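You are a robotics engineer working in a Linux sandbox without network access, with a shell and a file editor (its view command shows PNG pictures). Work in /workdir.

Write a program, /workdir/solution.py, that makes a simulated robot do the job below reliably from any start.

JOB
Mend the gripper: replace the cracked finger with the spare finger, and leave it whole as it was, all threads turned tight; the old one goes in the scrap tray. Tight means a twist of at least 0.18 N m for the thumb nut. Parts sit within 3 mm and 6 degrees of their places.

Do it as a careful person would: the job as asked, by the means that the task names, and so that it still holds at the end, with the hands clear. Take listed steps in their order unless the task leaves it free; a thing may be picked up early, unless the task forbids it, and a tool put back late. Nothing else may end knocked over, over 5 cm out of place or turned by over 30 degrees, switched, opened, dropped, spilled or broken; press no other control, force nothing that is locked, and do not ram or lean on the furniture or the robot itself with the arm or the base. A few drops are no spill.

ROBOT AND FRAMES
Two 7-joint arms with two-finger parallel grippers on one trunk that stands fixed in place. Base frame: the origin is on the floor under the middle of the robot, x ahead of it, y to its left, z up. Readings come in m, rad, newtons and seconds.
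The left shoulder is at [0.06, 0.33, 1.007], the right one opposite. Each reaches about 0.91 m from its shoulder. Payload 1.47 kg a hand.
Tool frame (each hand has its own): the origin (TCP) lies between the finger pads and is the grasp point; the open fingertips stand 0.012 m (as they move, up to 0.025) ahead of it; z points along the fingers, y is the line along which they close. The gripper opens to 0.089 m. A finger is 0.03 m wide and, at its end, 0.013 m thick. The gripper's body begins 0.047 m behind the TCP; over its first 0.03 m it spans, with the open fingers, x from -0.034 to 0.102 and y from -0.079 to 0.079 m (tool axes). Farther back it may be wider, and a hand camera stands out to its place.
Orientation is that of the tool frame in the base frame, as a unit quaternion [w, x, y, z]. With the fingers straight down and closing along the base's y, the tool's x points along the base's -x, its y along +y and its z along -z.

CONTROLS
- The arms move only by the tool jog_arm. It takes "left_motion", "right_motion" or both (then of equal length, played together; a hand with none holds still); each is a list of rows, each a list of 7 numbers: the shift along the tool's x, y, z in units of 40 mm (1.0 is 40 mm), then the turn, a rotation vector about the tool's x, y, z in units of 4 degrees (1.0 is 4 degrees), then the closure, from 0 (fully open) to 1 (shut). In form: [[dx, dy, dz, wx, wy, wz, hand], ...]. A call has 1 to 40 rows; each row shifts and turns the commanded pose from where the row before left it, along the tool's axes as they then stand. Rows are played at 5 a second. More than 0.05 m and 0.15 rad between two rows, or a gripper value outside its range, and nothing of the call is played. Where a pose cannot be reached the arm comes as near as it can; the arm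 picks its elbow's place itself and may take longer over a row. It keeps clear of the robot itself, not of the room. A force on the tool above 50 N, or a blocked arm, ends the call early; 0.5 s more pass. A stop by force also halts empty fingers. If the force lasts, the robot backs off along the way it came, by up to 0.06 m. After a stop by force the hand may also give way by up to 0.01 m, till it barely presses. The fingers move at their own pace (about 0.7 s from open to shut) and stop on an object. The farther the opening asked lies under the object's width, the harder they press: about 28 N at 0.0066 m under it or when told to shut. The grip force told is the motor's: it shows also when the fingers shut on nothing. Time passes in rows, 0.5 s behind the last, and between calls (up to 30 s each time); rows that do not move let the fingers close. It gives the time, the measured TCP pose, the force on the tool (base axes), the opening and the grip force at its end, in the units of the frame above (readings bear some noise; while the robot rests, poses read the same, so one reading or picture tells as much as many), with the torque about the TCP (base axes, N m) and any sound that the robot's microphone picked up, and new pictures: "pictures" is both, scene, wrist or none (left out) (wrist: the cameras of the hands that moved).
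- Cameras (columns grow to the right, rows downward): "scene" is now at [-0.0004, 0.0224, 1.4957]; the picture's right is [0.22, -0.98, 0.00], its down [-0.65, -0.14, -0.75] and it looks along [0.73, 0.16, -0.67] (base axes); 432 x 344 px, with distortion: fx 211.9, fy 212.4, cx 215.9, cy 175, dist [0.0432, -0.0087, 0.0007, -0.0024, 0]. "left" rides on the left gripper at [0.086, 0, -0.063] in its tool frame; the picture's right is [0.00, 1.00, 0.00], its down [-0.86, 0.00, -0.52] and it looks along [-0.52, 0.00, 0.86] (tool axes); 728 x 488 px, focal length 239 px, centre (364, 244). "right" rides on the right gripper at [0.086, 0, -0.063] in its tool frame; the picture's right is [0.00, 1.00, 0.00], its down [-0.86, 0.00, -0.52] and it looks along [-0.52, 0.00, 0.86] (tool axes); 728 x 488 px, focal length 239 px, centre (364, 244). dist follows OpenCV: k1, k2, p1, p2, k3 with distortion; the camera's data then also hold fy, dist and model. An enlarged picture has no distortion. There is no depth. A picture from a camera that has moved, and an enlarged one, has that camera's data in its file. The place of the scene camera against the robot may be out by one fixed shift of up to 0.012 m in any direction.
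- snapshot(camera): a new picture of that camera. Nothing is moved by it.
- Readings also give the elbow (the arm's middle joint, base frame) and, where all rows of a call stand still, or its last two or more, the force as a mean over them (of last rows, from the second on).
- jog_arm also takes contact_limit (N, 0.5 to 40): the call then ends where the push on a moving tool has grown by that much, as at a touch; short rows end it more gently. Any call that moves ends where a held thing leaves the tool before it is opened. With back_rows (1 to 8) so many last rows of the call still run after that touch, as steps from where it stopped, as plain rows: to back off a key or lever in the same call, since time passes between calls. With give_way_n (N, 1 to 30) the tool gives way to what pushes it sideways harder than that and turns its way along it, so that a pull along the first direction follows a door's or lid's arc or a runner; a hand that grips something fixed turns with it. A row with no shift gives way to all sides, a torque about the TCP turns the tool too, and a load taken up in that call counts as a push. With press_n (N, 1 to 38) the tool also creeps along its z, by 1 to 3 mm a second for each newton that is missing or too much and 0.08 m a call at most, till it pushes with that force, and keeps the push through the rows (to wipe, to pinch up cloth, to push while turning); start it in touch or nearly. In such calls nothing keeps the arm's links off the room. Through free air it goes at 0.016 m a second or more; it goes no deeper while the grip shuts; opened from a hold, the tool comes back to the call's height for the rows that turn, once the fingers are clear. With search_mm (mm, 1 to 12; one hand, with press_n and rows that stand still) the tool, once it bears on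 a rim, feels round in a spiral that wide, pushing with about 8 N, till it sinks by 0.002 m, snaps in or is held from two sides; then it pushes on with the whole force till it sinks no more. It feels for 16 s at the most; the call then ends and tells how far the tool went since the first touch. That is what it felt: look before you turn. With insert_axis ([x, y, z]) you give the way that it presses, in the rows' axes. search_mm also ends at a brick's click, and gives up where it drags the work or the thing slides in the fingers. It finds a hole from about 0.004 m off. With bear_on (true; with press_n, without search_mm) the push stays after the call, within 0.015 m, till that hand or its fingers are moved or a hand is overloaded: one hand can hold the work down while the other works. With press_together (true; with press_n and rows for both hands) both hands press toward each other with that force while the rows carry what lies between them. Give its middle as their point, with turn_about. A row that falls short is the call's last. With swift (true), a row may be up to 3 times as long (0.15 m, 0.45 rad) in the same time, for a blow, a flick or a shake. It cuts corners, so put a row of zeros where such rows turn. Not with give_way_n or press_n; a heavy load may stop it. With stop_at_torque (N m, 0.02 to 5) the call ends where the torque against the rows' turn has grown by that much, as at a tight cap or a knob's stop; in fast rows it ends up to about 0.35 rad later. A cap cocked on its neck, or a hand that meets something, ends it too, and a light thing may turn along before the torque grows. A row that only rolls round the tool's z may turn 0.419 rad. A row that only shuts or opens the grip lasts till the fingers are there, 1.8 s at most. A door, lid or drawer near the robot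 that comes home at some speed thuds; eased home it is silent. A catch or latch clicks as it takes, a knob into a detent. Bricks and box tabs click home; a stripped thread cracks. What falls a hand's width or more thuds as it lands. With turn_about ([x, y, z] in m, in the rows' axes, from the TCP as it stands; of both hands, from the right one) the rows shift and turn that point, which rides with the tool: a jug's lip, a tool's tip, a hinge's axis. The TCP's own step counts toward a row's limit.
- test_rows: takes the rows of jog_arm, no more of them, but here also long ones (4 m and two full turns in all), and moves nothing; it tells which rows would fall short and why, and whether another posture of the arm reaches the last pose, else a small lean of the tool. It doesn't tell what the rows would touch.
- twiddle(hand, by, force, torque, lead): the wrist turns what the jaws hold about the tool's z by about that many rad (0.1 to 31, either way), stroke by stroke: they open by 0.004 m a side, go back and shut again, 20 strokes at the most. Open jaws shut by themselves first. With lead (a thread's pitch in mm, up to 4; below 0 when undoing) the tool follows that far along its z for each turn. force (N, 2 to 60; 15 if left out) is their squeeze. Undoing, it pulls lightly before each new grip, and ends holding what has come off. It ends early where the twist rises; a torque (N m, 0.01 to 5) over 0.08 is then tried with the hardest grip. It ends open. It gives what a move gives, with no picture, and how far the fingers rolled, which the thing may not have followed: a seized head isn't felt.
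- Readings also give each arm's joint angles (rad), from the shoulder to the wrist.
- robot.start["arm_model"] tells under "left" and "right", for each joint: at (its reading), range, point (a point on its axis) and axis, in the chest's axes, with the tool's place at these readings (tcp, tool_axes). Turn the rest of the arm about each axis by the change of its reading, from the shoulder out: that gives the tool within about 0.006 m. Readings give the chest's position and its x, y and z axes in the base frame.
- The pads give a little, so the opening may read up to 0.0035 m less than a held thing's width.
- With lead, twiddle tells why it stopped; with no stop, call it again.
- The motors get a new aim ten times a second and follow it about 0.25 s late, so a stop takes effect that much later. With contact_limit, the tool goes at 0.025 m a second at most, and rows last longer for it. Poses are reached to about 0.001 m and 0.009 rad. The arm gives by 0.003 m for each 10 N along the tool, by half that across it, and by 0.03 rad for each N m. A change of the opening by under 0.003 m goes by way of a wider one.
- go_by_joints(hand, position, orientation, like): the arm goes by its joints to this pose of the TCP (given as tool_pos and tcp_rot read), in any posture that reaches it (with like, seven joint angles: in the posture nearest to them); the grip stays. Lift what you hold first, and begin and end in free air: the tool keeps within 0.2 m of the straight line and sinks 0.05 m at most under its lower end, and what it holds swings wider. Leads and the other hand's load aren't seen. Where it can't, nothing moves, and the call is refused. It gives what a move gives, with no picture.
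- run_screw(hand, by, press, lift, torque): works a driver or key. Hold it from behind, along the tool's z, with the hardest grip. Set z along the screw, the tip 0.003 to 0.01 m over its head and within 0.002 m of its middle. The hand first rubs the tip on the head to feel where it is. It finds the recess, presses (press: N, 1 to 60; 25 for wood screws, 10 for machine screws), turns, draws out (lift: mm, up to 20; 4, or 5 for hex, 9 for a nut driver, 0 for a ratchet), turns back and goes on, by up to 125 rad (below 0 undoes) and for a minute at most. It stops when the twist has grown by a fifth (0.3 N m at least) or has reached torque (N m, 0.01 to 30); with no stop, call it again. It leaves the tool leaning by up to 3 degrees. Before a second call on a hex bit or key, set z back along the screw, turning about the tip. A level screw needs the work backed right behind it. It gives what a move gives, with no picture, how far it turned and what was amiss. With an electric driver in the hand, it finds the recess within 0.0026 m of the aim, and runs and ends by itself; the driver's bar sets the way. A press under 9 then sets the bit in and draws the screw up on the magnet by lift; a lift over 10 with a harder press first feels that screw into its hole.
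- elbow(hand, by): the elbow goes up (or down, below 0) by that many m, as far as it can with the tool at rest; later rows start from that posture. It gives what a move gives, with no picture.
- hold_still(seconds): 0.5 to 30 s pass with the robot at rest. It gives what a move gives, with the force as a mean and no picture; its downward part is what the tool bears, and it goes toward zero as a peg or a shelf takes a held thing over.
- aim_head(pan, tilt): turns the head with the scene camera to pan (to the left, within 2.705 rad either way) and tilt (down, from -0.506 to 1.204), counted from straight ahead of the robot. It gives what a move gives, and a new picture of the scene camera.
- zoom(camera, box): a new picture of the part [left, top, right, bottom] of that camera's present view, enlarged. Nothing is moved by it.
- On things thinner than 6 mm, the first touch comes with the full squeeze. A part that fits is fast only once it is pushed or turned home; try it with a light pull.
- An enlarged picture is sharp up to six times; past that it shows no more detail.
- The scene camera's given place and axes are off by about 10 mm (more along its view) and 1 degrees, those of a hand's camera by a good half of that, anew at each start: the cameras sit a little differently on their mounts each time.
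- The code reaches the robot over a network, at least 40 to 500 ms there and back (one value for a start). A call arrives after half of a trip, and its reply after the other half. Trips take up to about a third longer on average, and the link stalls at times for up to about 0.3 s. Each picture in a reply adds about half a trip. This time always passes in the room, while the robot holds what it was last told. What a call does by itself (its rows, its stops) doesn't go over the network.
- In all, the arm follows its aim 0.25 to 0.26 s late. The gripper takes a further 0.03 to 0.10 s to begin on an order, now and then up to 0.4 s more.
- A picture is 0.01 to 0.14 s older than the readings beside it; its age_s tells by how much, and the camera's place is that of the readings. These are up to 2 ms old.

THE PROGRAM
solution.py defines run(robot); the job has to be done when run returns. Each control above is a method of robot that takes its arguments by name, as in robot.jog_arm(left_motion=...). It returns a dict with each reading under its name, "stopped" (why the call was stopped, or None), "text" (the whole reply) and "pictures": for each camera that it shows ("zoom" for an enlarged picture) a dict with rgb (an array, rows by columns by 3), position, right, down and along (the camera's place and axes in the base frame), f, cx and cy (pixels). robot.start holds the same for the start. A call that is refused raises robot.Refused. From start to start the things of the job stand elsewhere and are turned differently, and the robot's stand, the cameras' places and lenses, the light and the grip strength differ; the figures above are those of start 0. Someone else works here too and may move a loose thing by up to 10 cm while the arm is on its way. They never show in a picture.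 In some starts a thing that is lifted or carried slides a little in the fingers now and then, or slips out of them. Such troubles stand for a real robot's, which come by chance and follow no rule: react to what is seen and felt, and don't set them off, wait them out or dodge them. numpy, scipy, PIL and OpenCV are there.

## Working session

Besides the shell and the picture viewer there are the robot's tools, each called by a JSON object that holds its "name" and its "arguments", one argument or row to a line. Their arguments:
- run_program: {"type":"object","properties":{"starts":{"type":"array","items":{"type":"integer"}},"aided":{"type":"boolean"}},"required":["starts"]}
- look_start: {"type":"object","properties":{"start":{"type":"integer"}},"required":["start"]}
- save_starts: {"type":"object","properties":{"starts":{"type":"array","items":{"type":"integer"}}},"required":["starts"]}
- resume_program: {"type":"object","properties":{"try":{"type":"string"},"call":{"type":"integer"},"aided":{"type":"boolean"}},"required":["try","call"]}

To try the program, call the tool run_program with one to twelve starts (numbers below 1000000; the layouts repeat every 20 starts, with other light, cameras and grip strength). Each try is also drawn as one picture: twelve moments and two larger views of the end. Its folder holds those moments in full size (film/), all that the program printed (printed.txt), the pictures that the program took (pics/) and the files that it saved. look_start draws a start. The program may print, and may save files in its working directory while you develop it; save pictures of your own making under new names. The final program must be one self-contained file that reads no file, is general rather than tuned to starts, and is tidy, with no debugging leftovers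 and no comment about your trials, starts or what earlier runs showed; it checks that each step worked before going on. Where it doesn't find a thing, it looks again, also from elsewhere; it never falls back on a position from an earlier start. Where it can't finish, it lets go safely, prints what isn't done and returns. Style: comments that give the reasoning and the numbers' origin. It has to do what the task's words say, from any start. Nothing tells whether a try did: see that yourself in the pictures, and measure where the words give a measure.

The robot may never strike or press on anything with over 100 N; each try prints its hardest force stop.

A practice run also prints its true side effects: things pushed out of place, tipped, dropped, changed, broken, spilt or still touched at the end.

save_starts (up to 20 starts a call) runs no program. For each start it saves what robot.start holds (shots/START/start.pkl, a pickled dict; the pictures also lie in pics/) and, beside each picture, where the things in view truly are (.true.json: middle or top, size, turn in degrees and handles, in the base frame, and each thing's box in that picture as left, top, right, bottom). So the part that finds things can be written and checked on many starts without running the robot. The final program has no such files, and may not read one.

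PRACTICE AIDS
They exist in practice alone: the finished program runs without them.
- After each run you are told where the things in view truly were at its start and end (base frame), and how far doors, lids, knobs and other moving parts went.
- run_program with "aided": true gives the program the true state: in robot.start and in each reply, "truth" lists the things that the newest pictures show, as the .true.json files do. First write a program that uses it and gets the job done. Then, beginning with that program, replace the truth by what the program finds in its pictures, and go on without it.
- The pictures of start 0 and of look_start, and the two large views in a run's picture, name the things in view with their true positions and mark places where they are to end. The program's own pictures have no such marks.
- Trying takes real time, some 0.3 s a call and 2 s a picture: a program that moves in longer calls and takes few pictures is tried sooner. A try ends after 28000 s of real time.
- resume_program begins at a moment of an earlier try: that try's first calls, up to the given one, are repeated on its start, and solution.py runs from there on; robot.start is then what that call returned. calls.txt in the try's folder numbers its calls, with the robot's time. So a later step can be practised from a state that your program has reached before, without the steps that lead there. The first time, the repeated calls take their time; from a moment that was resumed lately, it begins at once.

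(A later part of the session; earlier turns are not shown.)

```bash
cd /workdir; ls; cat build.sh; wc -l src/*; diff -r src_ok050 src
```

```text
ba.pkl
ba.py
build.sh
core.py
core_b.py
core_old.py
devtail.py
droplib.py
drops.py
ed.py
exp_between.py
exp_carry.py
exp_drop.py
exp_hand.py
exp_lean.py
exp_noise.py
exp_nut.py
exp_post.py
exp_seat.py
exp_spots.py
fing.py
fitlib.py
geom.py
lib0.py
mont.py
moved.py
p.sh
parkside.py
pics
rel.py
ringslips.py
runs
shots
slips.py
solution.py
solution_final_050.py
src
src_ok036
src_ok037
src_ok043
src_ok050
src_old
start0
stress_rings.py
stress_tray.py
stress_under.py
summ.py
sweep.py
t1.py
t10.pkl
t10.py
t11.pkl
t11.py
t12.pkl
t12.py
t13.py
t14.py
t15.py
t16.py
t17.py
t18.py
t19.py
t2.py
t20.py
t21.py
t22.py
t23.py
t24.py
t25.py
t26.py
t27.py
t28.py
t29.py
t3.py
t30.py
t31.py
t32.py
t33.py
t34.py
t35.py
t36.py
t37.py
t4.py
t40.py
t5.py
t6.py
t7.py
t8.py
t9.py
tcal.py
v
vis0.py
#!/bin/sh
cd /workdir; cat src/*.py > core.py
if [ "$1" = final ]; then cp core.py solution.py; else cat core.py devtail.py > solution.py; fi
python3 -c "import solution" && wc -l core.py
  113 src/10_geometry.py
  249 src/20_shapes.py
  172 src/30_edges.py
   88 src/35_search.py
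  187 src/40_arm.py
   57 src/50_terrain.py
  344 src/60_bench.py
  453 src/70_job.py
 1663 total
diff -r src_ok050/10_geometry.py src/10_geometry.py
26a27,30
> class Covered(Trouble):
>     """A part lies where no hand can get at it."""
> 
> 
diff -r src_ok050/40_arm.py src/40_arm.py
35c35,36
<         self.wrist = self.sign * reply[self.side + "_joint angles"][6]
---
>         *_, bend, roll = reply[self.side + "_joint angles"]
>         self.flipped, self.wrist = bend < 0, self.sign * roll
diff -r src_ok050/60_bench.py src/60_bench.py
51a52,61
>     @property
>     def fitter(self):
>         """The arm that works at the stud.
> 
>         If both reach it with ease, it is the one on its side: that need not carry parts across the sound finger.
>         """
>         if all(arm.slack(downward(self.stud((0, 0, 0.1)), 0)) > 0.02 for arm in self.arms):
>             return self.nearest_arm(self.stud((0, self.side * 0.1, 0)))
>         return self.nearest_arm(self.stud.p)
> 
116c126,130
<         """Flies one hand to goal, with the other out of the way and, if asked, the fingers set."""
---
>         """Flies one hand to goal, with the other out of the way and, if asked, the fingers set.
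> 
>         An arm that falls short is unwound and tries again. So is one whose wrist has stayed bent
>         backward after leaning far: it would soon jam, and perhaps with a load.
>         """
122c136,137
<         if not self.fly(arm, goal):
---
>         reached = self.fly(arm, goal)
>         if not reached:
123a139
>         if not reached or (arm.flipped and not arm.part and goal.slant < 0.15):
diff -r src_ok050/70_job.py src/70_job.py
86c86
<             taker = self.nearest_arm(self.tray.pose.p if part is self.old else self.stud.p)
---
>             taker = self.nearest_arm(self.tray.pose.p) if part is self.old else self.fitter
135c135
<         arms = [self.nearest_arm(self.stud.p)] if part.round and self.on_stud(part.pose) else self.arms
---
>         arms = [self.fitter] if part.round and self.on_stud(part.pose) else self.arms
148c148
<         offsets = [(x, 0) for x in np.linspace(-0.018, 0.018, 9)] + [(0, 0.008), (0, -0.008)]  # all leave 0.008 of overlap
---
>         offsets = list(itertools.product(np.linspace(-0.018, 0.018, 9), (0, 0.008, -0.008)))  # all leave 0.008 of overlap
203c203
<             raise Trouble(f"the {part.name} lies where no hand can get at it")
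---
>             raise Covered(f"the {part.name} lies where no hand can get at it")
294c294
<             return part.pose.tilt < 0.1 and self.parking(but=part).crowding(body, (0.01,)) == 0
---
>             return part.pose.tilt < 0.1 and self.parking(but=part).crowding(body, (0.015,)) == 0
368c368
<         arm = self.nearest_arm(self.stud.p)
---
>         arm = self.fitter
389c389
<         arm, borne = self.nearest_arm(self.stud.p), 0
---
>         arm, borne = self.fitter, 0
412c412,414
<         """Nut and collar, if they fell under the old finger, are fetched out before the new one covers them."""
---
>         """Fetches nut and collar into the open first; if the new finger already covers one, it comes off again."""
>         self.bring(self.collar, ASIDE)
>         self.bring(self.spare, ASIDE)
439,440c441,443
<     steps = job.steps()
<     for _ in range(2):  # after a setback the hands stand back and the step is begun once more
---
>     names, steps = zip(*job.steps())
>     done = 0
>     for _ in range(3):  # after a setback the hands stand back and the step is begun once more
442,444c445,447
<             while steps:
<                 steps[0][1]()
<                 steps.pop(0)
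---
>             for step in steps[done:]:
>                 step()
>                 done += 1
446a450,451
>             if isinstance(why, Covered):
>                 done = min(done, steps.index(job.fit_spare))
448c453
<     print(f"Not done: {'; '.join(name for name, _ in steps)}." if steps else "The gripper is mended.")
---
>     print(f"Not done: {'; '.join(names[done:])}." if names[done:] else "The gripper is mended.")
```

```bash
cd /workdir; cat src/70_job.py
```

```text
# ---------------------------------------------------------------- the job

# Where a part may be taken. ASIDE is met anywhere below the fixture, BENCH only upright and in the open.
ASIDE, BENCH, TRAY, STUD = "aside", "on the bench", "in the scrap tray", "on the stud"
DETOUR = 3.0  # the cost of setting a part down on the way, to grip it anew or with the other hand
TIGHT = 0.28  # N m: half as much again as the 0.18 asked for
LOOSEN = 0.5  # N m: well over what a tight thumb nut holds
BOUT = 15     # rad: after so much turning, under half the thread, the nut is measured and the hand centred anew


def held_as(part, tool):
    """The part's pose in the tool frame, once the pads have squared it up."""
    hold = tool.inverse() @ part.pose
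    closing = hold.R[1]  # in the part's axes; a ring's spin cannot be seen, so it is counted from the hand
    hold = hold.nudged((0, 0, 0, 0, 0, part.round * np.arctan2(closing[0], -closing[1])))
    face = hold.R[:, np.abs(hold.R[1]).argmax()]
    pinch = Pose((0, 0, tip_reach(0.02) - 0.005))
    return pinch @ Pose(np.zeros(3), rot(swing(face, (0, np.sign(face[1]), 0)))) @ pinch.inverse() @ hold


def righted(part, hold):
    """How a part held like this is best set down: a cost, and its pose over a point of the bench.

    If the hand cannot lean far enough to bring it upright, it is let go as near to that as may be.
    It then tips onto its next face, and the next grip takes it further.
    """
    turn, options = swing(-UP, hold.R[:, 2]), []
    most = FREE_SLANT if unit(turn)[1] > 0.7 else MAX_SLANT  # it cannot lean far to its camera's side
    for slant in np.minimum(np.linalg.norm(turn), np.linspace(most, FREE_SLANT, 4)):
        pose = part.lying(rot(swing(hold.R.T @ rot(slant * unit(turn)) @ -UP, UP)))
        drop = max(0.0, 0.001 - (pose @ hold.inverse())(hand_body(0.03))[:, 2].min())
        options.append((6 * pose.tilt + 120 * drop, pose.shifted(drop * UP)))
    return min(options, key=lambda option: option[0])


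class Job(Bench):
    """The steps of the repair."""

    # -- planning

    def pinches(self, arm, part):
        """Where the part may be pinched: (cost, a level frame there with y along the closing line, the width)."""
        axis = part.pose.R[:, 2 if part.round else 0]
        flat = abs(part.pose.R[2, 2]) > 0.8
        if part.round and flat:
            yaws = arm.bearing(part.pose.p) + np.arange(-2, 2.1, 0.4)
        else:
            yaws = np.arctan2(axis[1], axis[0]) + np.array([0, np.pi])
        for (rank, (point, width)), yaw in itertools.product(enumerate(part.grips), yaws):
            yield 0.6 * rank, level(part.pose(point), yaw), width if part.round or flat else part.height

    def grasps(self, arm, part):
        """Ways to grip the part: (cost, (arm, tool pose, the part's width))."""
        body = part.pose(part.body)
        for cost, pinch, width in self.pinches(arm, part):
            underside = body[np.linalg.norm(body - pinch.p, axis=1) < 0.02, 2].min()
            for lean, aside in itertools.product((0, 0.2, -0.2, 0.4, -0.4), (0, 0.005, -0.005, 0.01, -0.01)):
                # The fingertips pass the pinch point by 0.01 or till their corner is 0.002 over the part's
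                # underside; by less if something low lies beside it.
                tips = pinch @ downward(np.zeros(3), 0, lean) @ Pose((aside, 0, 0))
                deepest = min(0.01, (tips.p[2] - 0.015 * abs(np.sin(lean)) - underside - 0.002) / np.cos(lean))
                for depth in np.arange(deepest, 0.005 * abs(np.sin(part.pose.tilt)) - 0.002, -0.003):
                    tool = tips @ Pose((0, 0, depth - tip_reach(width)))
                    total = cost + 3 * abs(lean) + 40 * abs(aside) + 100 * max(deepest - depth, 0.004 - depth)
                    total += arm.strain(tool.shifted(0.025 * UP)) + 0.3 * min(1.0, sum(arm.pose.apart(tool)))
                    if part.round and self.on_stud(part.pose):
                        total += abs(wrap(tool.yaw - self.stud.yaw))
                    yield total, (arm, tool, width)

    def places(self, part, hold, goal):
        """Poses in which the part may be set down, with their costs; in the tray, on its floor and near its middle."""
        if goal == STUD:
            # Held far from its hole, a finger would pivot between the pads instead of sliding on.
            if abs(hold.inverse()((0, 0, 0.02))[0]) < 0.045:
                for turn in (0, 0.4, -0.4, np.pi) if part.round else (0,):
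                    yield min(abs(turn), 0.5), self.seat(part).nudged((0, 0, 0, 0, 0, turn))
        elif goal == TRAY:
            turns = np.add.outer((0, np.pi), (0, 0.25, -0.25, 0.5, -0.5)).ravel()
            for x, y, turn in itertools.product((0, 0.012, -0.012), (0, 0.012, -0.012, 0.024, -0.024), turns):
                middle = self.tray.pose.nudged((x, y, 0.004, 0, 0, turn))
                yield 10 * np.hypot(x, y) + 0.3 * abs(np.sin(turn)), middle @ part.lying(np.eye(3))
        else:
            # Near by, back from the bench's edge, on the stud's side, and handy for the arm that takes the part on.
            taker = self.nearest_arm(self.tray.pose.p) if part is self.old else self.fitter
            _, attitude = righted(part, hold)
            turns = np.arange(-2, 2.1, 0.4) if part.round else np.arange(-np.pi, np.pi, np.pi / 8)
            for x, y in itertools.product(np.arange(-0.1, 0.061, 0.02), np.arange(-0.3, 0.301, 0.02)):
                point = self.fixture.pose((x, y, 0))
                way = np.linalg.norm((point - part.pose(part.middle))[:2])
                cost = 3 * way + 4 * max(0.0, -0.05 - x) + (y * self.side < 0)
                for turn in turns:
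                    yaw = taker.bearing(point) + turn
                    onward = taker.strain(downward(point + 0.06 * UP, yaw - turn * part.round))
                    yield cost + onward, level(point, yaw) @ attitude

    def plan_place(self, arm, part, hold, goal, terrain):
        """The best tool pose for setting the part down, and its cost; None if there is none."""
        hand = hand_body(round(part.grips[0][1] + 0.014, 3))  # as it opens to let go
        if goal == STUD:  # there the fingertips are meant to come close
            hand = hand[hand[:, 2] < 0.015]
        to_tool = hold.inverse()

        def extra_cost(place):
            tool = place @ to_tool
            cost = arm.strain(tool.shifted(0.025 * UP))
            if goal in (STUD, TRAY):
                cost += tool.slant if tool.slant < FREE_SLANT else np.inf
            if goal != STUD and cost < np.inf:
                cost += terrain.crowding(place(part.body), (0.004, 0.008, 0.014) if goal == TRAY else (0.02, 0.03, 0.045))
            return cost + terrain.crowding(tool(hand)) if cost < np.inf else cost

        place, cost = cheapest(self.places(part, hold, goal), extra_cost)
        return place and place @ to_tool, cost

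    def plan_grasp(self, part, goal):
        """The grip that best serves to take the part to its goal: arm, tool pose, width and opening; or None."""
        terrain = self.terrain(but=part)

        def room(tool, width):
            """The fingers' opening, wide if there is room for that, and what it costs."""
            options = [(0.0, width + 0.016), (0.5, width + 0.007)]  # at the least, 0.0035 of play on each side
            return cheapest(options, lambda opening: terrain.crowding(tool(hand_body(round(opening, 3)))))

        def extra_cost(grasp):
            arm, tool, width = grasp
            cost, hold = room(tool, width)[1], held_as(part, tool)
            if cost < np.inf and part.pose.tilt > FREE_SLANT:
                cost += righted(part, hold)[0]
            elif cost < np.inf and goal in (STUD, TRAY):
                cost += min(DETOUR, self.plan_place(arm, part, hold, goal, terrain)[1])
            return cost

        arms = [self.fitter] if part.round and self.on_stud(part.pose) else self.arms
        grasp, _ = cheapest([option for arm in arms for option in self.grasps(arm, part)], extra_cost)
        return grasp and (*grasp, room(*grasp[1:])[0])

    def drags(self, part, terrain):
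        """Ways to drag the part under the shut fingertips: (cost, (arm, tool pose, shift)).

        The hand may lean back from the fixture, so that its palm passes the sound finger's nut.
        """
        body = part.pose(part.body)
        shifts = [(sum(np.mean(terrain.depths(body + far * shift, margin) > 0.005) * weight
                       for far, margin, weight in ((0.3, 0, 10), (1, 0, 10), (1, 0.02, 2), (1, 0.04, 2))), shift)
                  for shift in 0.03 * spokes(8) @ self.stud.R.T]
        offsets = list(itertools.product(np.linspace(-0.018, 0.018, 9), (0, 0.008, -0.008)))  # all leave 0.008 of overlap
        for point in part.pose(lattice(np.sort([point for point, _ in part.grips], axis=0)[[0, -1]], 0.009)):
            point[2] = body[np.linalg.norm(body - point, axis=1) < 0.015, 2].max()
            for arm, lean, turn, (x, y) in itertools.product(self.arms, (0, 0.2), range(4), offsets):
                tips = Pose(point, self.stud.R @ rot((0, -lean, 0))) @ downward(np.zeros(3), turn * np.pi / 2)
                tool = tips @ Pose((x, y, -tip_reach(0)))
                strain = arm.strain(tool) + 40 * np.hypot(x, y) + 3 * lean
                yield from ((cost + strain, (arm, tool, shift)) for cost, shift in shifts)

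    # -- picking and placing

    def pick(self, part, goal):
        """Grips the part and lifts it clear. Returns the arm that holds it, or None."""
        grasp = self.plan_grasp(part, goal)
        if grasp is None and self.spot_from_above(part, part.pose.p):
            grasp = self.plan_grasp(part, goal)
        if grasp is None:
            self.drag_out(part)
            return None
        arm, tool, width, opening = grasp
        last, grip = part.pose, level(part.pose.p, part.pose.yaw).inverse() @ tool
        if not arm.calibrated:
            self.overlook(arm, tool.p)
        self.go(arm, tool.shifted(0.015 * UP), opening)
        if self.on_stud(part.pose):
            self.align(arm)
        if not self.find(part, arm) and part.pose.apart(last)[0] < 0.005:  # it is only hidden from the gripping side
            self.go(arm, tool.shifted(0.015 * UP), opening)
        tool = level(part.pose.p, part.pose.yaw) @ grip
        if not arm.is_over(tool, 0.005, 0.12) or abs(part.pose.tilt - last.tilt) > 0.15:  # it has been moved: plan anew
            return None

        start = arm.pose
        if not arm.lower(tool):
            if arm.pose.p[2] - tool.p[2] > 0.004:  # it came down on something
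                arm.missed.append(tool)
                arm.move(arm.raised(start.p[2] - arm.pose.p[2]))
                return None
            arm.move(arm.raised(0.0015))
            tool = arm.pose
        if arm.grip(part, held_as(part, tool), width):
            if self.lift(arm):
                return arm
            arm.feel(tool)
        arm.missed.append(tool)
        arm.set_fingers(opening)
        self.clear(arm)
        return None

    def drag_out(self, part):
        """Draws a part that has fallen too close to something toward the open, with a light press."""
        terrain = self.terrain(but=part)
        drag, _ = cheapest(self.drags(part, terrain), lambda drag: terrain.crowding(
            np.vstack([drag[1](hand_body(0)) + far * drag[2] for far in (0, 0.5, 1)])))
        if drag is None:
            raise Covered(f"the {part.name} lies where no hand can get at it")
        arm, tool, shift = drag
        self.go(arm, tool.shifted(0.015 * UP), 0.002)
        self.align(arm)
        arm.lower(tool.shifted(-0.005 * UP))
        pressed = arm.raised(-0.002)  # 7 N, by the arm's give; as much again follows a part that slides off the plate
        arm.move(pressed, pressed.shifted(shift - 0.002 * UP), step=0.002, contact_limit=2 * TOUCH)
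        part.pose = part.pose.shifted(arm.pose.p - pressed.p)
        self.withdraw(arm, part)
        self.review(arm)

    def lift(self, arm):
        """Draws the held part off its stud, or out from under the fixture's fingers. Tells whether it came."""
        part, terrain = arm.part, self.terrain(but=arm.part)
        body = part.pose(part.body)
        if self.on_stud(part.pose):  # over a shorter way the arm's own give would hide a nut that is still caught
            above = arm.raised(max(0.011, self.stud.p[2] + STUD_TOP + 0.004 - body[:, 2].min()))
            return arm.feel(above) and above.p[2] - arm.pose.p[2] < 0.006
        if terrain.depth(body, 0.004) > 0.035:
            both = np.vstack([body, arm.pose(hand_body(round(arm.opening, 3)))]) + 0.003 * UP
            shifts = [(far, self.stud.R @ way * far) for far in (0.01, 0.02, 0.03, 0.045, 0.07) for way in spokes(8)]
            shift, _ = cheapest(shifts, lambda shift: terrain.crowding(both + shift, (0.006,)))
            if shift is not None:
                arm.feel(arm.raised(0.003), arm.raised(0.003).shifted(shift))
        return arm.feel(arm.raised(0.008))

    def place(self, arm, goal):
        """Sets the held part down, lets go of it, and looks how it lies."""
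        part = arm.part
        if not (self.deliver(arm, goal) or goal in (STUD, TRAY) and self.deliver(arm, BENCH)):
            arm.missed.append(arm.pose)  # this grip serves for no place: the part goes straight down
            arm.feel(arm.raised(self.stud.p[2] - (arm.pose @ arm.hold)(part.body)[:, 2].min()))
        part.pose = arm.pose @ arm.hold
        arm.set_fingers(arm.opening + 0.014)
        self.clear(arm)
        if self.on_stud(part.pose):
            self.align(arm)
        self.find(part, arm)
        if goal == TRAY:
            self.spot(arm, self.tray, self.tray.pose.p, 0.12)

    def deliver(self, arm, goal):
        """Carries the held part to its goal and lowers it there. Tells whether this grip allowed that."""
        part = arm.part
        for attempt in range(14):
            seen, exact = self.inspect(arm), goal in (STUD, TRAY)
            tool, cost = self.plan_place(arm, part, arm.hold, goal, (self.terrain if exact else self.parking)(but=part))
            if tool is None or (exact and cost >= DETOUR) or (goal == STUD and not seen):
                break
            # Every move lands anew within about 1 mm, and the chamfers take up about as much.
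            if attempt and arm.is_over(tool, *((0.0025, 0.03) if goal == STUD else (0.01, 0.15))):
                if self.set_down(arm, tool, goal):
                    return True
                if goal != STUD:
                    arm.missed.append(tool)
                self.lift(arm)
                continue
            self.go(arm, tool)
            if goal == STUD:
                self.align(arm)
            elif goal == TRAY and attempt < 3:
                self.find(self.tray, arm)
            else:
                self.review(arm)
        return False

    def set_down(self, arm, tool, goal):
        """Lowers the held part to this tool pose. Tells whether it got there."""
        height = (tool @ arm.hold).p[2]

        def gap():
            if goal == STUD:
                self.align(arm)
                self.inspect(arm)
            return (arm.pose @ arm.hold).p[2] - height

        arm.lower(tool.shifted(-0.002 * (goal == STUD) * UP))
        left = gap()
        if goal == STUD and arm.part is self.nut:
            return self.threaded(arm.pose @ arm.hold)
        if goal == STUD and arm.part is self.spare and 0.004 < left < 0.012:  # on the dowel, which leaves less play
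            arm.wiggle_down()
            left = gap()
        return left < 0.004

    def lies(self, part, goal):
        """Whether the part, as last seen, is at its goal."""
        body = part.pose(part.body)
        if goal == ASIDE:
            return body[:, 2].min() - self.stud.p[2] < 0.02
        if goal == BENCH:
            return part.pose.tilt < 0.1 and self.parking(but=part).crowding(body, (0.015,)) == 0
        if goal == TRAY:
            return np.all(np.abs(self.tray.pose.inverse()(body)) < (0.074, 0.054, 0.028))  # inside and under its rim
        if part is self.nut:
            return self.threaded(part.pose)
        # Until it is clamped, a finger tips forward by 5 degrees and its hole stands 0.003 high.
        # It is square to within 3 degrees once the dowel is in it.
        offset = self.seat(part).inverse() @ part.pose
        return (self.on_stud(part.pose) and offset.p[2] < 0.0045 and offset.tilt < 0.14
                and (part.round or abs(offset.yaw) < 0.06))

    def bring(self, part, goal):
        """Takes the part to its goal, fetching it anew as often as it is moved or slips."""
        for _ in range(16):
            if self.lies(part, goal):
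                return
            try:
                arm = self.unscrew() if part is self.nut and self.threaded(part.pose) else self.pick(part, goal)
                if arm:
                    self.place(arm, goal)
            except Slipped as slip:
                print(f"Searching, as {slip}.")
                self.recover(part, slip.arm)
        raise Trouble(f"the {part.name} could not be put {goal}")

    def recover(self, part, arm):
        """Looks for a part that has slipped out, first under the place where it was last held."""
        part.pose = arm.pose @ arm.hold
        if self.on_stud(part.pose):
            part.pose = self.seat(part)
        self.withdraw(arm, part)

    def withdraw(self, arm, part):
        """Takes the shut, empty hand up and looks for the part."""
        arm.set_fingers(0.005)  # till they have opened, every move would be stopped for a lost load
        self.clear(arm, 0.06)
        self.find(part, arm)

    # -- the thread

    def threaded(self, pose):
        """Whether the thread holds a nut at this pose, centred and upright.

        The stud reaches only 0.002 into it, so a nut that rests on its chamfer, 0.002 aside, would topple.
        """
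        offset = self.seat(self.nut).inverse() @ pose
        return np.hypot(*offset.p[:2]) < 0.0012 and -2 * THREAD < offset.p[2] < 0.003 and offset.tilt < 0.06

    def nut_rise(self, arm):
        """Brings the hand over the nut and measures how far that stands over its tight place.

        If it is not on the thread, it is looked for and None is returned.
        """
        self.go(arm, downward(self.nut.pose((0, 0, 0.045)), self.stud.yaw), 0.042)
        guess = self.stud.shifted((NUT_SEAT + THREAD / 2) * UP)
        for _ in range(3):
            self.align(arm)
            pose = self.measure(arm, self.nut, [(guess, guess, (0.0004, 0.0004, 0.007, 0.02, 0.02, 0))])
            if pose:
                rise = pose((0, 0, self.nut.height))[2] - self.nut.height - self.stud.p[2] - NUT_SEAT
                self.nut.pose = self.stud.shifted((NUT_SEAT + rise) * UP)
                return rise
            arm.move(arm.raised(0.01))
        self.find(self.nut, arm)
        return None

    def straddle_nut(self, arm):
        """Lowers the fingers over the nut's whole height, so that it cannot work out of them."""
        tool = downward(self.nut.pose((0, 0, tip_reach(0.026))), self.stud.yaw)
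        arm.lower(tool)
        return held_as(self.nut, tool)

    def unscrew(self):
        """Undoes the nut, measuring its height every few turns. Returns the arm that holds it free, or None."""
        arm = self.fitter
        for _ in range(10):
            rise = self.nut_rise(arm)
            if rise is None:
                return None
            left, hold = THREAD - rise, self.straddle_nut(arm)
            if left > 0.0005:
                arm.twiddle(-min(BOUT, 2 * np.pi * left / PITCH), LOOSEN)
                if arm.opening > 0.03:  # else it has come off and is still held
                    continue
            # The thread's last turn only lets go of a nut that is drawn up while it is turned.
            if arm.grip(self.nut, hold, 0.026):
                for turn in (-0.7, -0.7, -0.7, 0):
                    if self.lift(arm):
                        return arm
                    arm.move(arm.pose.nudged((0, 0, -0.0008, 0, 0, turn)))
            arm.set_fingers(0.042)
        raise Trouble("the thumb nut does not come undone")

    def tighten(self):
        """Runs the nut down until it stands at its tight height and has twice in a row borne the twist."""
        arm, borne = self.fitter, 0
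        for _ in range(12):
            self.bring(self.nut, STUD)
            rise = self.nut_rise(arm)
            if rise is None:
                continue
            if borne >= 2 and rise < 0.0006:
                return
            self.straddle_nut(arm)
            stopped = arm.twiddle(min(BOUT, 2 * np.pi * (max(0.0, rise) / PITCH + 1)), TIGHT)  # a turn to spare
            borne = borne + 1 if "rose to the torque" in stopped else 0
        raise Trouble("the thumb nut could not be turned tight")

    # -- all of it

    def survey(self):
        for arm in self.arms:
            arm.calibrate()
        self.find_fixture()
        for thing in (self.tray, self.spare):
            self.find(thing, next(arm for arm in self.arms if not arm.resting))

    def fit_spare(self):
        """Fetches nut and collar into the open first; if the new finger already covers one, it comes off again."""
        self.bring(self.collar, ASIDE)
        self.bring(self.spare, ASIDE)
        self.bring(self.nut, BENCH)
        self.bring(self.collar, BENCH)
        self.bring(self.spare, STUD)

    def steps(self):
        return [("find the gripper, the scrap tray and the spare finger", self.survey),
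                ("take the thumb nut off", lambda: self.bring(self.nut, ASIDE)),
                ("take the collar off", lambda: self.bring(self.collar, ASIDE)),
                ("put the cracked finger in the scrap tray", lambda: self.bring(self.old, TRAY)),
                ("fit the spare finger", self.fit_spare),
                ("put the collar on", lambda: self.bring(self.collar, STUD)),
                ("put the thumb nut on", lambda: self.bring(self.nut, STUD)),
                ("turn the thumb nut tight", self.tighten)]

    def stand_back(self):
        """Sets down what a hand still holds and takes both hands clear."""
        for arm in self.arms:
            for step in ([lambda: self.place(arm, BENCH)] if arm.part else []) + [lambda: self.rest(arm)]:
                try:
                    step()
                except (Trouble, Slipped, self.robot.Refused) as why:
                    print(f"The {arm.side} hand could not stand back as planned: {why}")


def run(robot):
    job = Job(robot)
    names, steps = zip(*job.steps())
    done = 0
    for _ in range(3):  # after a setback the hands stand back and the step is begun once more
        try:
            for step in steps[done:]:
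                step()
                done += 1
        except (Trouble, robot.Refused) as why:
            print(f"Stopped, as {why}.")
            if isinstance(why, Covered):
                done = min(done, steps.index(job.fit_spare))
        job.stand_back()
    print(f"Not done: {'; '.join(names[done:])}." if names[done:] else "The gripper is mended.")
```

```bash
cd /workdir; cat p.sh; cat stress_tray.py; python3 summ.py runs/055_* 2>&1 | cut -c1-260 | head -60
```

```text
p () 
{ 
    awk -v a=$2 -v b=$3 '{n=substr($0,2,3)+0} n>=a&&n<=b' runs/$1/log.txt | cut -c1-${4:-175} | sed 's/^\(.....\).......\]/\1/; s/= measure //; s/  */ /g';
    echo
}


# ======== stress: the collar is dropped into a corner of the tray, followed by the program's own recovery
def _run(robot):
    job = Job(robot)
    for arm in job.arms: arm.calibrate()
    rng = np.random.default_rng(int(abs(job.arms[0].mount.p[0]) * 1e7) + 1)
    try:
        for name, step in job.steps()[:5]: step()
    except Trouble as why: print('FAIL early', why); return
    part = job.collar
    for trial in range(3):
        try:
            arm = None
            for _ in range(4): arm = arm or job.pick(part, BENCH)
            spot = job.tray.pose((rng.choice((-1, 1)) * rng.uniform(0.05, 0.055), rng.choice((-1, 1)) * rng.uniform(0.03, 0.035), 0.03))
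            job.go(arm, level(spot, arm.bearing(spot)) @ arm.hold.inverse())
            arm.move(level(spot, arm.bearing(spot)) @ arm.hold.inverse())
            _log('DROP', part.name, _P(arm.pose @ arm.hold)); t0 = _N[0]
            arm.set_fingers(arm.opening + 0.012); arm.set_fingers(0); job.recover(part, arm)
            at = job.tray.pose.inverse()(part.pose.p) * 1e3; job.bring(part, STUD)
            print('ok', at, _N[0] - t0)
        except Slipped as why:
            print('slipped'); job.recover(part, why.arm)
        except (Trouble, robot.Refused) as why:
            print('FAIL', why, job.tray.pose.inverse()(part.pose.p) * 1e3, _N[0]); break
    job.stand_back()
055_start6003 607 tw-14 tw-14 tw-8. T@41(z100) P:colR none@62:thu P:craL P:spaR T@98(z104) T@104(z82) WIGGLE@107  P:colR DROP@123:col RECOVER@125 DRAG@133 none@136:gri T@137(z40)  P:colR P:colR DROP@175:col RECOVER@177 DRAG@188 OFF@195 [-1.9 -1.1 4.1] 0.0 OFF@
055_start6005 131 tw-14 tw-14 tw-7. T@45(z100) P:colL none@65:tray none@68:spa P:craL P:spaL T@101(z81) WIGGLE@104  P:colL STOP@120: row 2 (left hand): the force on the tool passed its limit at 50 N (th DROP@121:col RECOVER@123 DRAG@129 | gri0.91 spa0.73 thu0.
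055_start6006 121 tw-14 tw-14 tw-7. T@39(z100) P:colL none@61:spa P:craL SLID@76[ 0.5  0.  -0.1]-4 P:spaL T@91(z76) P:colL STOP@107: row 2 (left hand): the force on the tool passed its limit at 63 N (th DROP@108:col RECOVER@110 DRAG@119 | gri0.92 spa0.80 thu0.
055_start6007 326 tw-14 tw-14 tw-7. T@43(z99) P:colR P:craR P:spaR T@94(z102) T@100(z81) WIGGLE@103  P:colR DROP@119:col RECOVER@121 none@139:col tilt@144:col37 tilt@147:col36 P:colL/12 tilt@151:col38 T@152(z41) tilt@155:col35 P:colR/23 tilt@161:col34 P:colR/1
055_start6015 257 tw-14 tw-14 tw-9. T@41(z100) none@47:tray P:colL none@62:tray P:craR P:spaR P:spaL T@114(z76) P:colL DROP@130:col RECOVER@132 DRAG@138 none@141:gri T@142(z37)  P:colL/12 P:colR/12 T@163(z38) P:colR/12 P:colL/12 P:colR/12 P:colR/12 T@188(z37) 
```

```bash
cd /workdir; cat src/40_arm.py; cat src/50_terrain.py
```

```text
# ---------------------------------------------------------------- an arm

ROW_SHIFT, ROW_TURN = 0.04, np.radians(4)  # the units of a row of jog_arm
TOUCH = 6.0          # a push that counts as a touch: well over the noise of the force reading
MAX_HEADING = 2.35   # see Arm.heading; the last joint ends at 3.05 and the elbow gives way before that
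FREE_SLANT = 0.5     # the hand can lean this far to any side,
MAX_SLANT = 1.05     # and this far with its fingers away from the shoulder; then its palm is near the bench


class Arm:
    """One arm with its gripper and its camera."""

    def __init__(self, robot, side):
        self.robot, self.side = robot, side
        self.sign = 1 if side == "left" else -1
        self.shoulder = np.array([0.06, self.sign * 0.33, 1.007])
        self.read(robot.start)
        self.wide = View(robot.start["pictures"][side])  # kept for the lens's data
        soft = cv2.blur(self.wide.rgb, (8, 8)) + 1  # most of the room is grey, so its tint is the camera's cast
        self.tint = np.median(soft / soft.mean(axis=2, keepdims=True), axis=(0, 1))
        self.mount = self.pose.inverse() @ self.wide.camera
        self.calibrated = False
        self.closure = 1 - min(1.0, self.opening / WIDEST)
        self.part = None  # what the hand holds,
        self.hold = None  # and that part's pose in the tool frame
        self.resting = False
        self.missed = []  # tool poses that did not work out

    def read(self, reply):
        w, x, y, z = reply[self.side + "_tcp_rot"]
        self.pose = Pose(reply[self.side + "_tool_pos"], Rotation.from_quat([x, y, z, w]).as_matrix())
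        self.opening = reply[self.side + "_width"]
        *_, bend, roll = reply[self.side + "_joint angles"]
        self.flipped, self.wrist = bend < 0, self.sign * roll
        return reply

    def bearing(self, point):
        x, y, _ = point - self.shoulder
        return np.arctan2(y, x)

    def heading(self, pose):
        """Where the camera's side points, counted from straight away from the shoulder.

        With the tool pointing down this is nearly the angle of the last joint.
        """
        return wrap(pose.yaw - self.bearing(pose.p))

    def slack(self, pose):
        """How much farther the arm could stretch at this pose; below 0 it is out of reach.

        From the arm's model: the wrist lies 0.247 behind the TCP and 0.076 off the tool's axis,
        at most 0.649 from the shoulder; the elbow is then still bent by 0.5.
        """
        x, y, z = pose.inverse()(self.shoulder)
        return 0.649 - np.hypot(np.hypot(x, y) - 0.076, z + 0.247)

    def drawn_in(self, pose):
        """The pose, brought toward the shoulder if it is out of reach: an elbow that goes dead straight may lock."""
        return pose.shifted(max(0.0, -self.slack(pose)) * unit((self.shoulder - pose.p) * (1, 1, 0)))

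    def strain(self, pose):
        """A cost that keeps planned poses off the arm's limits and off what has failed; infinite beyond the limits.

        With a slack over 0.48 the arm is in its own way. Two misses near a pose make it dearer than
        a detour by way of the bench.
        """
        slack, heading = self.slack(pose), abs(self.heading(pose))
        outward = abs(wrap(np.arctan2(pose.R[1, 2], pose.R[0, 2]) - self.bearing(pose.p))) < 0.9
        if not 0.002 < slack < 0.48 or heading > MAX_HEADING or (pose.slant > FREE_SLANT + 0.01 and not outward):
            return np.inf
        misses = sum(distance < 0.05 and angle < 0.3 for distance, angle in map(pose.apart, self.missed))
        return 40 * max(0.0, 0.02 - slack) + 0.05 * heading ** 2 + 1.6 * misses

    def way_to(self, goal):
        """Poses along the straight line to goal, rolling the way that keeps the last joint in its range."""
        start = self.pose
        heading = self.wrist + wrap(self.heading(start) - self.wrist)
        roll = self.heading(goal) - heading + wrap(self.bearing(goal.p) - self.bearing(start.p))
        rest = turn_between(rot(roll * UP) @ start.R, goal.R)
        count = 1 + int(max(start.apart(goal)[0] / 0.02, abs(roll) / 0.12, np.linalg.norm(rest) / 0.08))
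        return [Pose(start.p + share * (goal.p - start.p), rot(share * roll * UP) @ start.R @ rot(share * rest))
                for share in np.linspace(0, 1, count + 1)]

    def move(self, *goals, step=0.025, **limits):
        """Goes through these poses, step far in each row. Tells whether nothing stopped it.

        A row may turn by 0.15 at most, and a call has 40 rows at most.
        """
        rows, now = [], self.pose
        for goal in map(self.drawn_in, goals):
            distance, angle = now.apart(goal)
            count = 1 + int(max(distance / step, angle / 0.14))
            shift, turn = (goal.p - now.p) / count, turn_between(now.R, goal.R) / count
            rows += [[*(now.R @ rot(k * turn)).T @ shift / ROW_SHIFT, *turn / ROW_TURN, self.closure] for k in range(count)]
            now = goal
        self.resting = False
        return all(self.play(rows[first:first + 40], **limits) for first in range(0, len(rows), 40))

    def play(self, rows, **limits):
        rows = np.array(rows, float).tolist()
        reply = self.read(self.robot.jog_arm(**{self.side + "_motion": rows}, pictures="none", **limits))
        if self.part and reply["stopped"]:
            self.read(self.robot.hold_still(seconds=0.5))  # empty fingers need a moment to shut
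        if self.part and self.opening < 0.007:  # less than any side of any part
            raise Slipped(self)
        return not reply["stopped"]

    def unwind(self, goal):
        """Takes the posture with the elbow straight up: over many moves the joints drift toward their ends."""
        x, y, z, w = Rotation.from_matrix(goal.R).as_quat().tolist()
        self.read(self.robot.go_by_joints(hand=self.side, position=goal.p.tolist(), orientation=[w, x, y, z],
                                          like=[-0.2, -0.5, 0.0, 2.3, 0.0, 1.4, 0.0]))

    def feel(self, *goals):
        """Goes slowly and ends at a touch. At 2 mm a row the late stop adds less than 10 N."""
        return self.move(*goals, step=0.002, contact_limit=TOUCH)

    def lower(self, goal):
        """Feels its way over the goal and down to it."""
        return self.feel(Pose([*goal.p[:2], self.pose.p[2]], goal.R), goal)

    def wiggle_down(self):
        """Feels round for the hole with the held part and pushes it home."""
        self.play([[0] * 6 + [self.closure]] * 3, press_n=12, search_mm=2, insert_axis=(-self.pose.R[2]).tolist())

    def is_over(self, goal, distance, angle):
        return np.linalg.norm((goal.p - self.pose.p)[:2]) < distance and self.pose.apart(goal)[1] < angle

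    def raised(self, by):
        return self.pose.shifted(by * UP)

    def set_fingers(self, opening):
        """Opens the fingers, or with 0 shuts them with their full force."""
        self.part = None
        self.closure = 1 - opening / WIDEST
        self.play([[0] * 6 + [self.closure]] * 2)

    def grip(self, part, hold, width):
        """Shuts the fingers. Tells whether they stopped on something as wide as the part; the pads give a little."""
        self.set_fingers(0)
        if abs(self.opening - width + 0.001) < 0.004:  # the reading may be 0.0035 under the width
            self.part, self.hold = part, hold
        return self.part is not None

    def twiddle(self, by, torque):
        """Turns what lies between the fingers along its thread; above 0 tightens. Returns why it stopped."""
        lead = float(np.copysign(1000 * PITCH, by))
        reply = self.read(self.robot.twiddle(hand=self.side, by=float(by), lead=lead, torque=torque))
        self.closure = 1 - min(1.0, self.opening / WIDEST)
        return reply["stopped"] or ""

    def look(self, points=None, blockers=()):
        """A picture from the hand's camera: all of it, or enlarged on these points."""
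        self.wide.camera = self.pose @ self.mount
        if points is None:
            picture = self.robot.snapshot(camera=self.side)["pictures"][self.side]
        else:
            picture = self.robot.zoom(camera=self.side, box=self.wide.frame(points))["pictures"]["zoom"]
        view = View(picture, self.wide.camera, [(self.pose, [PALM, *finger_boxes(self.opening)]), *blockers])
        view.rgb /= self.tint
        return view

    def calibrate(self):
        """The camera sits off its given place; the open fingers in its picture tell by how much.

        Its mount is good to about 0.006 and 0.01 rad; the first, coarse search covers five times that shift.
        """
        if self.calibrated:
            return
        if self.opening < WIDEST - 0.001:
            self.set_fingers(WIDEST)
        outline, given = pad_outline(), self.mount
        for shift, turn in ((0.03, 0), (0.005, 0.012)):
            view = self.look(self.pose(padded(outline[:, 0], shift)))
            view.blockers = []
            fingers, share = fit_outline(view, outline, self.pose, [shift] * 3 + [turn] * 3)
            self.mount = fingers.inverse() @ view.camera
        self.calibrated = share > SURE_FIT
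        if not self.calibrated:
            self.mount = given


def padded(points, by):
    """The points, each shifted this far both ways along each axis."""
    return (points[:, None] + by * np.vstack([np.eye(3), -np.eye(3)])).reshape(-1, 3)


# ---------------------------------------------------------------- what is in the way

class Terrain:
    """The heights of all that stands on the bench: a map in the fixture's frame, with cells of 1 mm.

    The bench and the loose parts are put 0.003 low: by so much a part's measured height may be out.
    """

    MIDDLE = np.array([400, 700])

    def __init__(self, frame, things):
        self.to_frame = frame.inverse()
        x, y = ((np.arange(2 * half) - half) / 1000 for half in self.MIDDLE)
        # The leaflet stands behind the fixture, 0.15 or more from the studs, and leans back.
        self.heights = np.outer(np.clip((x - 0.15) / 0.3, 0, 0.3), np.abs(y) < 0.25).astype(np.float32) - 0.003
        solids = [self.to_frame(thing.pose(list(itertools.product(*corners.T)))) - 0.003 * bool(thing.grips) * UP
                  for thing in things for corners in thing.boxes]
        for corners in sorted(solids, key=lambda corners: corners[:, 2].max()):
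            cv2.fillConvexPoly(self.heights, cv2.convexHull(self.cells(corners)[:, ::-1].copy()), corners[:, 2].max())
        self.widened = {}

    def cells(self, local):
        return np.clip(np.round(1000 * local[:, :2]) + self.MIDDLE, 0, 2 * self.MIDDLE - 1).astype(np.int32)

    def depths(self, points, margin):
        """How far each point must rise to be above all that lies within margin of it sideways."""
        if margin not in self.widened:
            size = 2 * round(1000 * margin) + 1
            self.widened[margin] = cv2.dilate(self.heights, np.ones((size, size)))
        local = self.to_frame(points)
        return self.widened[margin][tuple(self.cells(local).T)] - local[:, 2]

    def depth(self, points, margin):
        return float(self.depths(points, margin).max())

    def crowding(self, points, margins=(0.001, 0.004, 0.01)):
        """A cost for how close the points come to anything; infinite within the least margin, the arm's own error."""
        costs = [cost for margin, cost in zip(margins, (np.inf, 0.8, 0.25)) if self.depth(points, margin) > 0.0003]
        return max(costs, default=0.0)


def cheapest(options, extra_cost):
    """The best of these (cost, option) pairs and its cost, with the dearer extra_cost reckoned only as needed.

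    All costs are weighted to one scale: 0.25 is a blemish, 1 a real drawback (passing 0.003 from
    something, leaning by 0.3, gripping 0.01 too shallow), and infinity rules an option out.
    """
    best, best_cost = None, np.inf
    for cost, option in sorted(options, key=lambda pair: pair[0]):
        if cost >= best_cost:
            break
        cost += extra_cost(option)
        if cost < best_cost:
            best, best_cost = option, cost
    return best, best_cost
```

```bash
cd /workdir; . ./p.sh; p 055_start6005 114 131 260 | sed 's/ q \[[^]]*\]//' | head -70; echo ------; p 055_start6006 103 121 260 | sed 's/ q \[[^]]*\]//' | head -50
```

```text
[114 406.4] jog l le=9 [-101.2 -83.8 60.6] y-2.0 t179.6 F [0 0 1] w 38.5 
[114 406.4] > find collar left
[115 406.4] left collar 0.92 [-98.6 -83. 0.4] y-47.7 t0.1
[116 411.7] jog l le=19 co=6 [-98.1 -83.1 28.6] y-2.7 t179.7 F [ 0 1 -1] w 38.5 
[117 413.1] jog l le=2 [-97.2 -85.3 28.9] y-2.7 t179.7 F [-1 0 0] w 22.9 
[118 414.9] jog l le=5 co=6 [-98.3 -84.8 37. ] y-2.7 t179.7 F [0 0 0] w 22.9 
[119 418.3] jog l le=12 [-74.7 104.3 93.2] y-22.5 t179.8 F [1 0 0] w 22.9 
[120 419.6] jog l le=2 [-75. 101.9 86.6] y-22.5 t179.9 F [-2 0 1] w 22.9 stopped in row 2 (left hand): the force on the tool passed its limit at 50 N (the readings are from after the stop) stops so far: 1, the hard
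[121 420.9] DROP collar [-74.9 101.7 59.6] y-22.5 t0.1
[122 422.3] jog l le=2 [-76.2 101. 84.6] y-22.5 t179.9 F [0 0 0] w 34.7 stops so far: 1, the hardest at 50 N
[123 423.9] jog l le=2 [-76.3 101. 84.6] y-22.5 t179.9 F [ 0 -1 0] w 0.0 stops so far: 1, the hardest at 50 N
[123 423.9] > recover collar left
[124 425.4] jog l le=2 [-76.2 101. 84.6] y-22.5 t179.9 F [0 1 0] w 4.2 stops so far: 1, the hardest at 50 N
[125 426.4] jog l le=1 [-74.2 102.5 97. ] y-22.5 t179.9 F [ 0 -1 -1] w 4.2 stops so far: 1, the hardest at 50 N
[126 428.1] jog l le=2 [-74.5 102.9 97.5] y-22.5 t179.9 F [0 0 0] w 60.1 stops so far: 1, the hardest at 50 N
[126 428.1] > find collar left
[127 428.1] left collar 0.73 [-76.8 102.9 3.4] y-22.5 t0.1
[127 428.1] > bring collar on the stud
[127 428.1] > pick collar on the stud
[127 428.1] = plan_grasp collar on the stud None
[128 431.8] jog l le=5 [-76.3 101.6 171.2] y-22.5 t174.4 F [-1 -1 0] w 60.1 stops so far: 1, the hardest at 50 N
[128 431.8] = calibrate left True [ 92.6 -7.4 -65.5]
[129 431.8] left collar 0.96 [-76. 102.4 3.5] y-22.5 t0.1
[129 431.8] = plan_grasp collar on the stud None
[129 431.8] > drag_out collar
[130 441.4] jog l le=9 [-114.3 44.1 306.4] y-33.5 t179.8 F [0 0 0] w 60.1 stops so far: 1, the hardest at 50 N
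[131 442.8] go_ l [-111.8 43.1 307.7] y-33.5 t179.8 F [0 0 0] w 60.1 stops so far: 1, the hardest at 50 N
[131 442.8] stud [489.8 439.6 739.3] 45.22007550263349

------
[103 345.6] jog l le=19 co=6 [ 20.7 -205.2 29. ] y-4.5 t179.6 F [0 0 1] w 38.9 
[104 346.9] jog l le=2 [ 20.8 -205.3 29.4] y-4.5 t179.6 F [ 0 -1 0] w 22.5 
[105 348.5] jog l le=5 co=6 [ 19.5 -204.6 36.8] y-4.5 t179.6 F [1 1 0] w 22.5 
[106 351.8] jog l le=13 [-87.8 -23.6 97.6] y-45.5 t179.7 F [-1 0 1] w 22.5 
[107 353.2] jog l le=2 [-87.8 -24.9 80.3] y-44.7 t178.7 F [-2 -1 5] w 23.2 stopped in row 2 (left hand): the force on the tool passed its limit at 63 N (the readings are from after the stop) stops so far: 1, the hard
[108 354.5] DROP collar [-86.2 -24.7 54.5] y-44.9 t1.0
[109 355.7] jog l le=2 [-86.8 -24.9 81.9] y-44.8 t178.8 F [0 0 1] w 35.6 stops so far: 1, the hardest at 63 N
[110 357.0] jog l le=2 [-86.3 -24.6 81.2] y-44.8 t178.8 F [0 0 0] w 0.0 stops so far: 1, the hardest at 63 N
[110 357.0] > recover collar left
[111 358.2] jog l le=2 [-86.4 -24.4 81.1] y-44.8 t178.8 F [1 0 0] w 4.0 stops so far: 1, the hardest at 63 N
[112 359.2] jog l le=1 [-86.8 -22.9 94.4] y-44.7 t178.9 F [0 1 0] w 4.0 stops so far: 1, the hardest at 63 N
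[113 360.6] jog l le=2 [-86.7 -22.9 94.2] y-44.7 t178.9 F [ 0 0 -1] w 59.1 stops so far: 1, the hardest at 63 N
[113 360.6] > find collar left
[117 360.6] left collar 0.20 0.28 s0.79 0.94 [-94.6 -14.7 4.2] y-45.1 t0.1
[117 360.6] > bring collar on the stud
[117 360.6] > pick collar on the stud
[117 360.6] = plan_grasp collar on the stud None
[118 365.5] jog l le=5 [-93.3 -17.3 169.2] y-45.6 t173.9 F [1 0 0] w 59.1 stops so far: 1, the hardest at 63 N
[118 365.5] = calibrate left True [ 85. 0.1 -57.8]
[119 365.5] left collar 0.84 [-93.3 -16.8 3.9] y-45.1 t0.1
[119 365.5] = plan_grasp collar on the stud None
[119 365.5] > drag_out collar
[120 376.6] jog l le=10 [-113.8 94.2 307.7] y-33.7 t179.7 F [ 0 0 -1] w 59.1 stops so far: 1, the hardest at 63 N
[121 378.1] go_ l [-113.4 92.8 306.9] y-33.9 t179.8 F [0 1 0] w 59.1 stops so far: 1, the hardest at 63 N
[121 378.1] stud [525.3 404.2 739.5] 45.11005254158155
```

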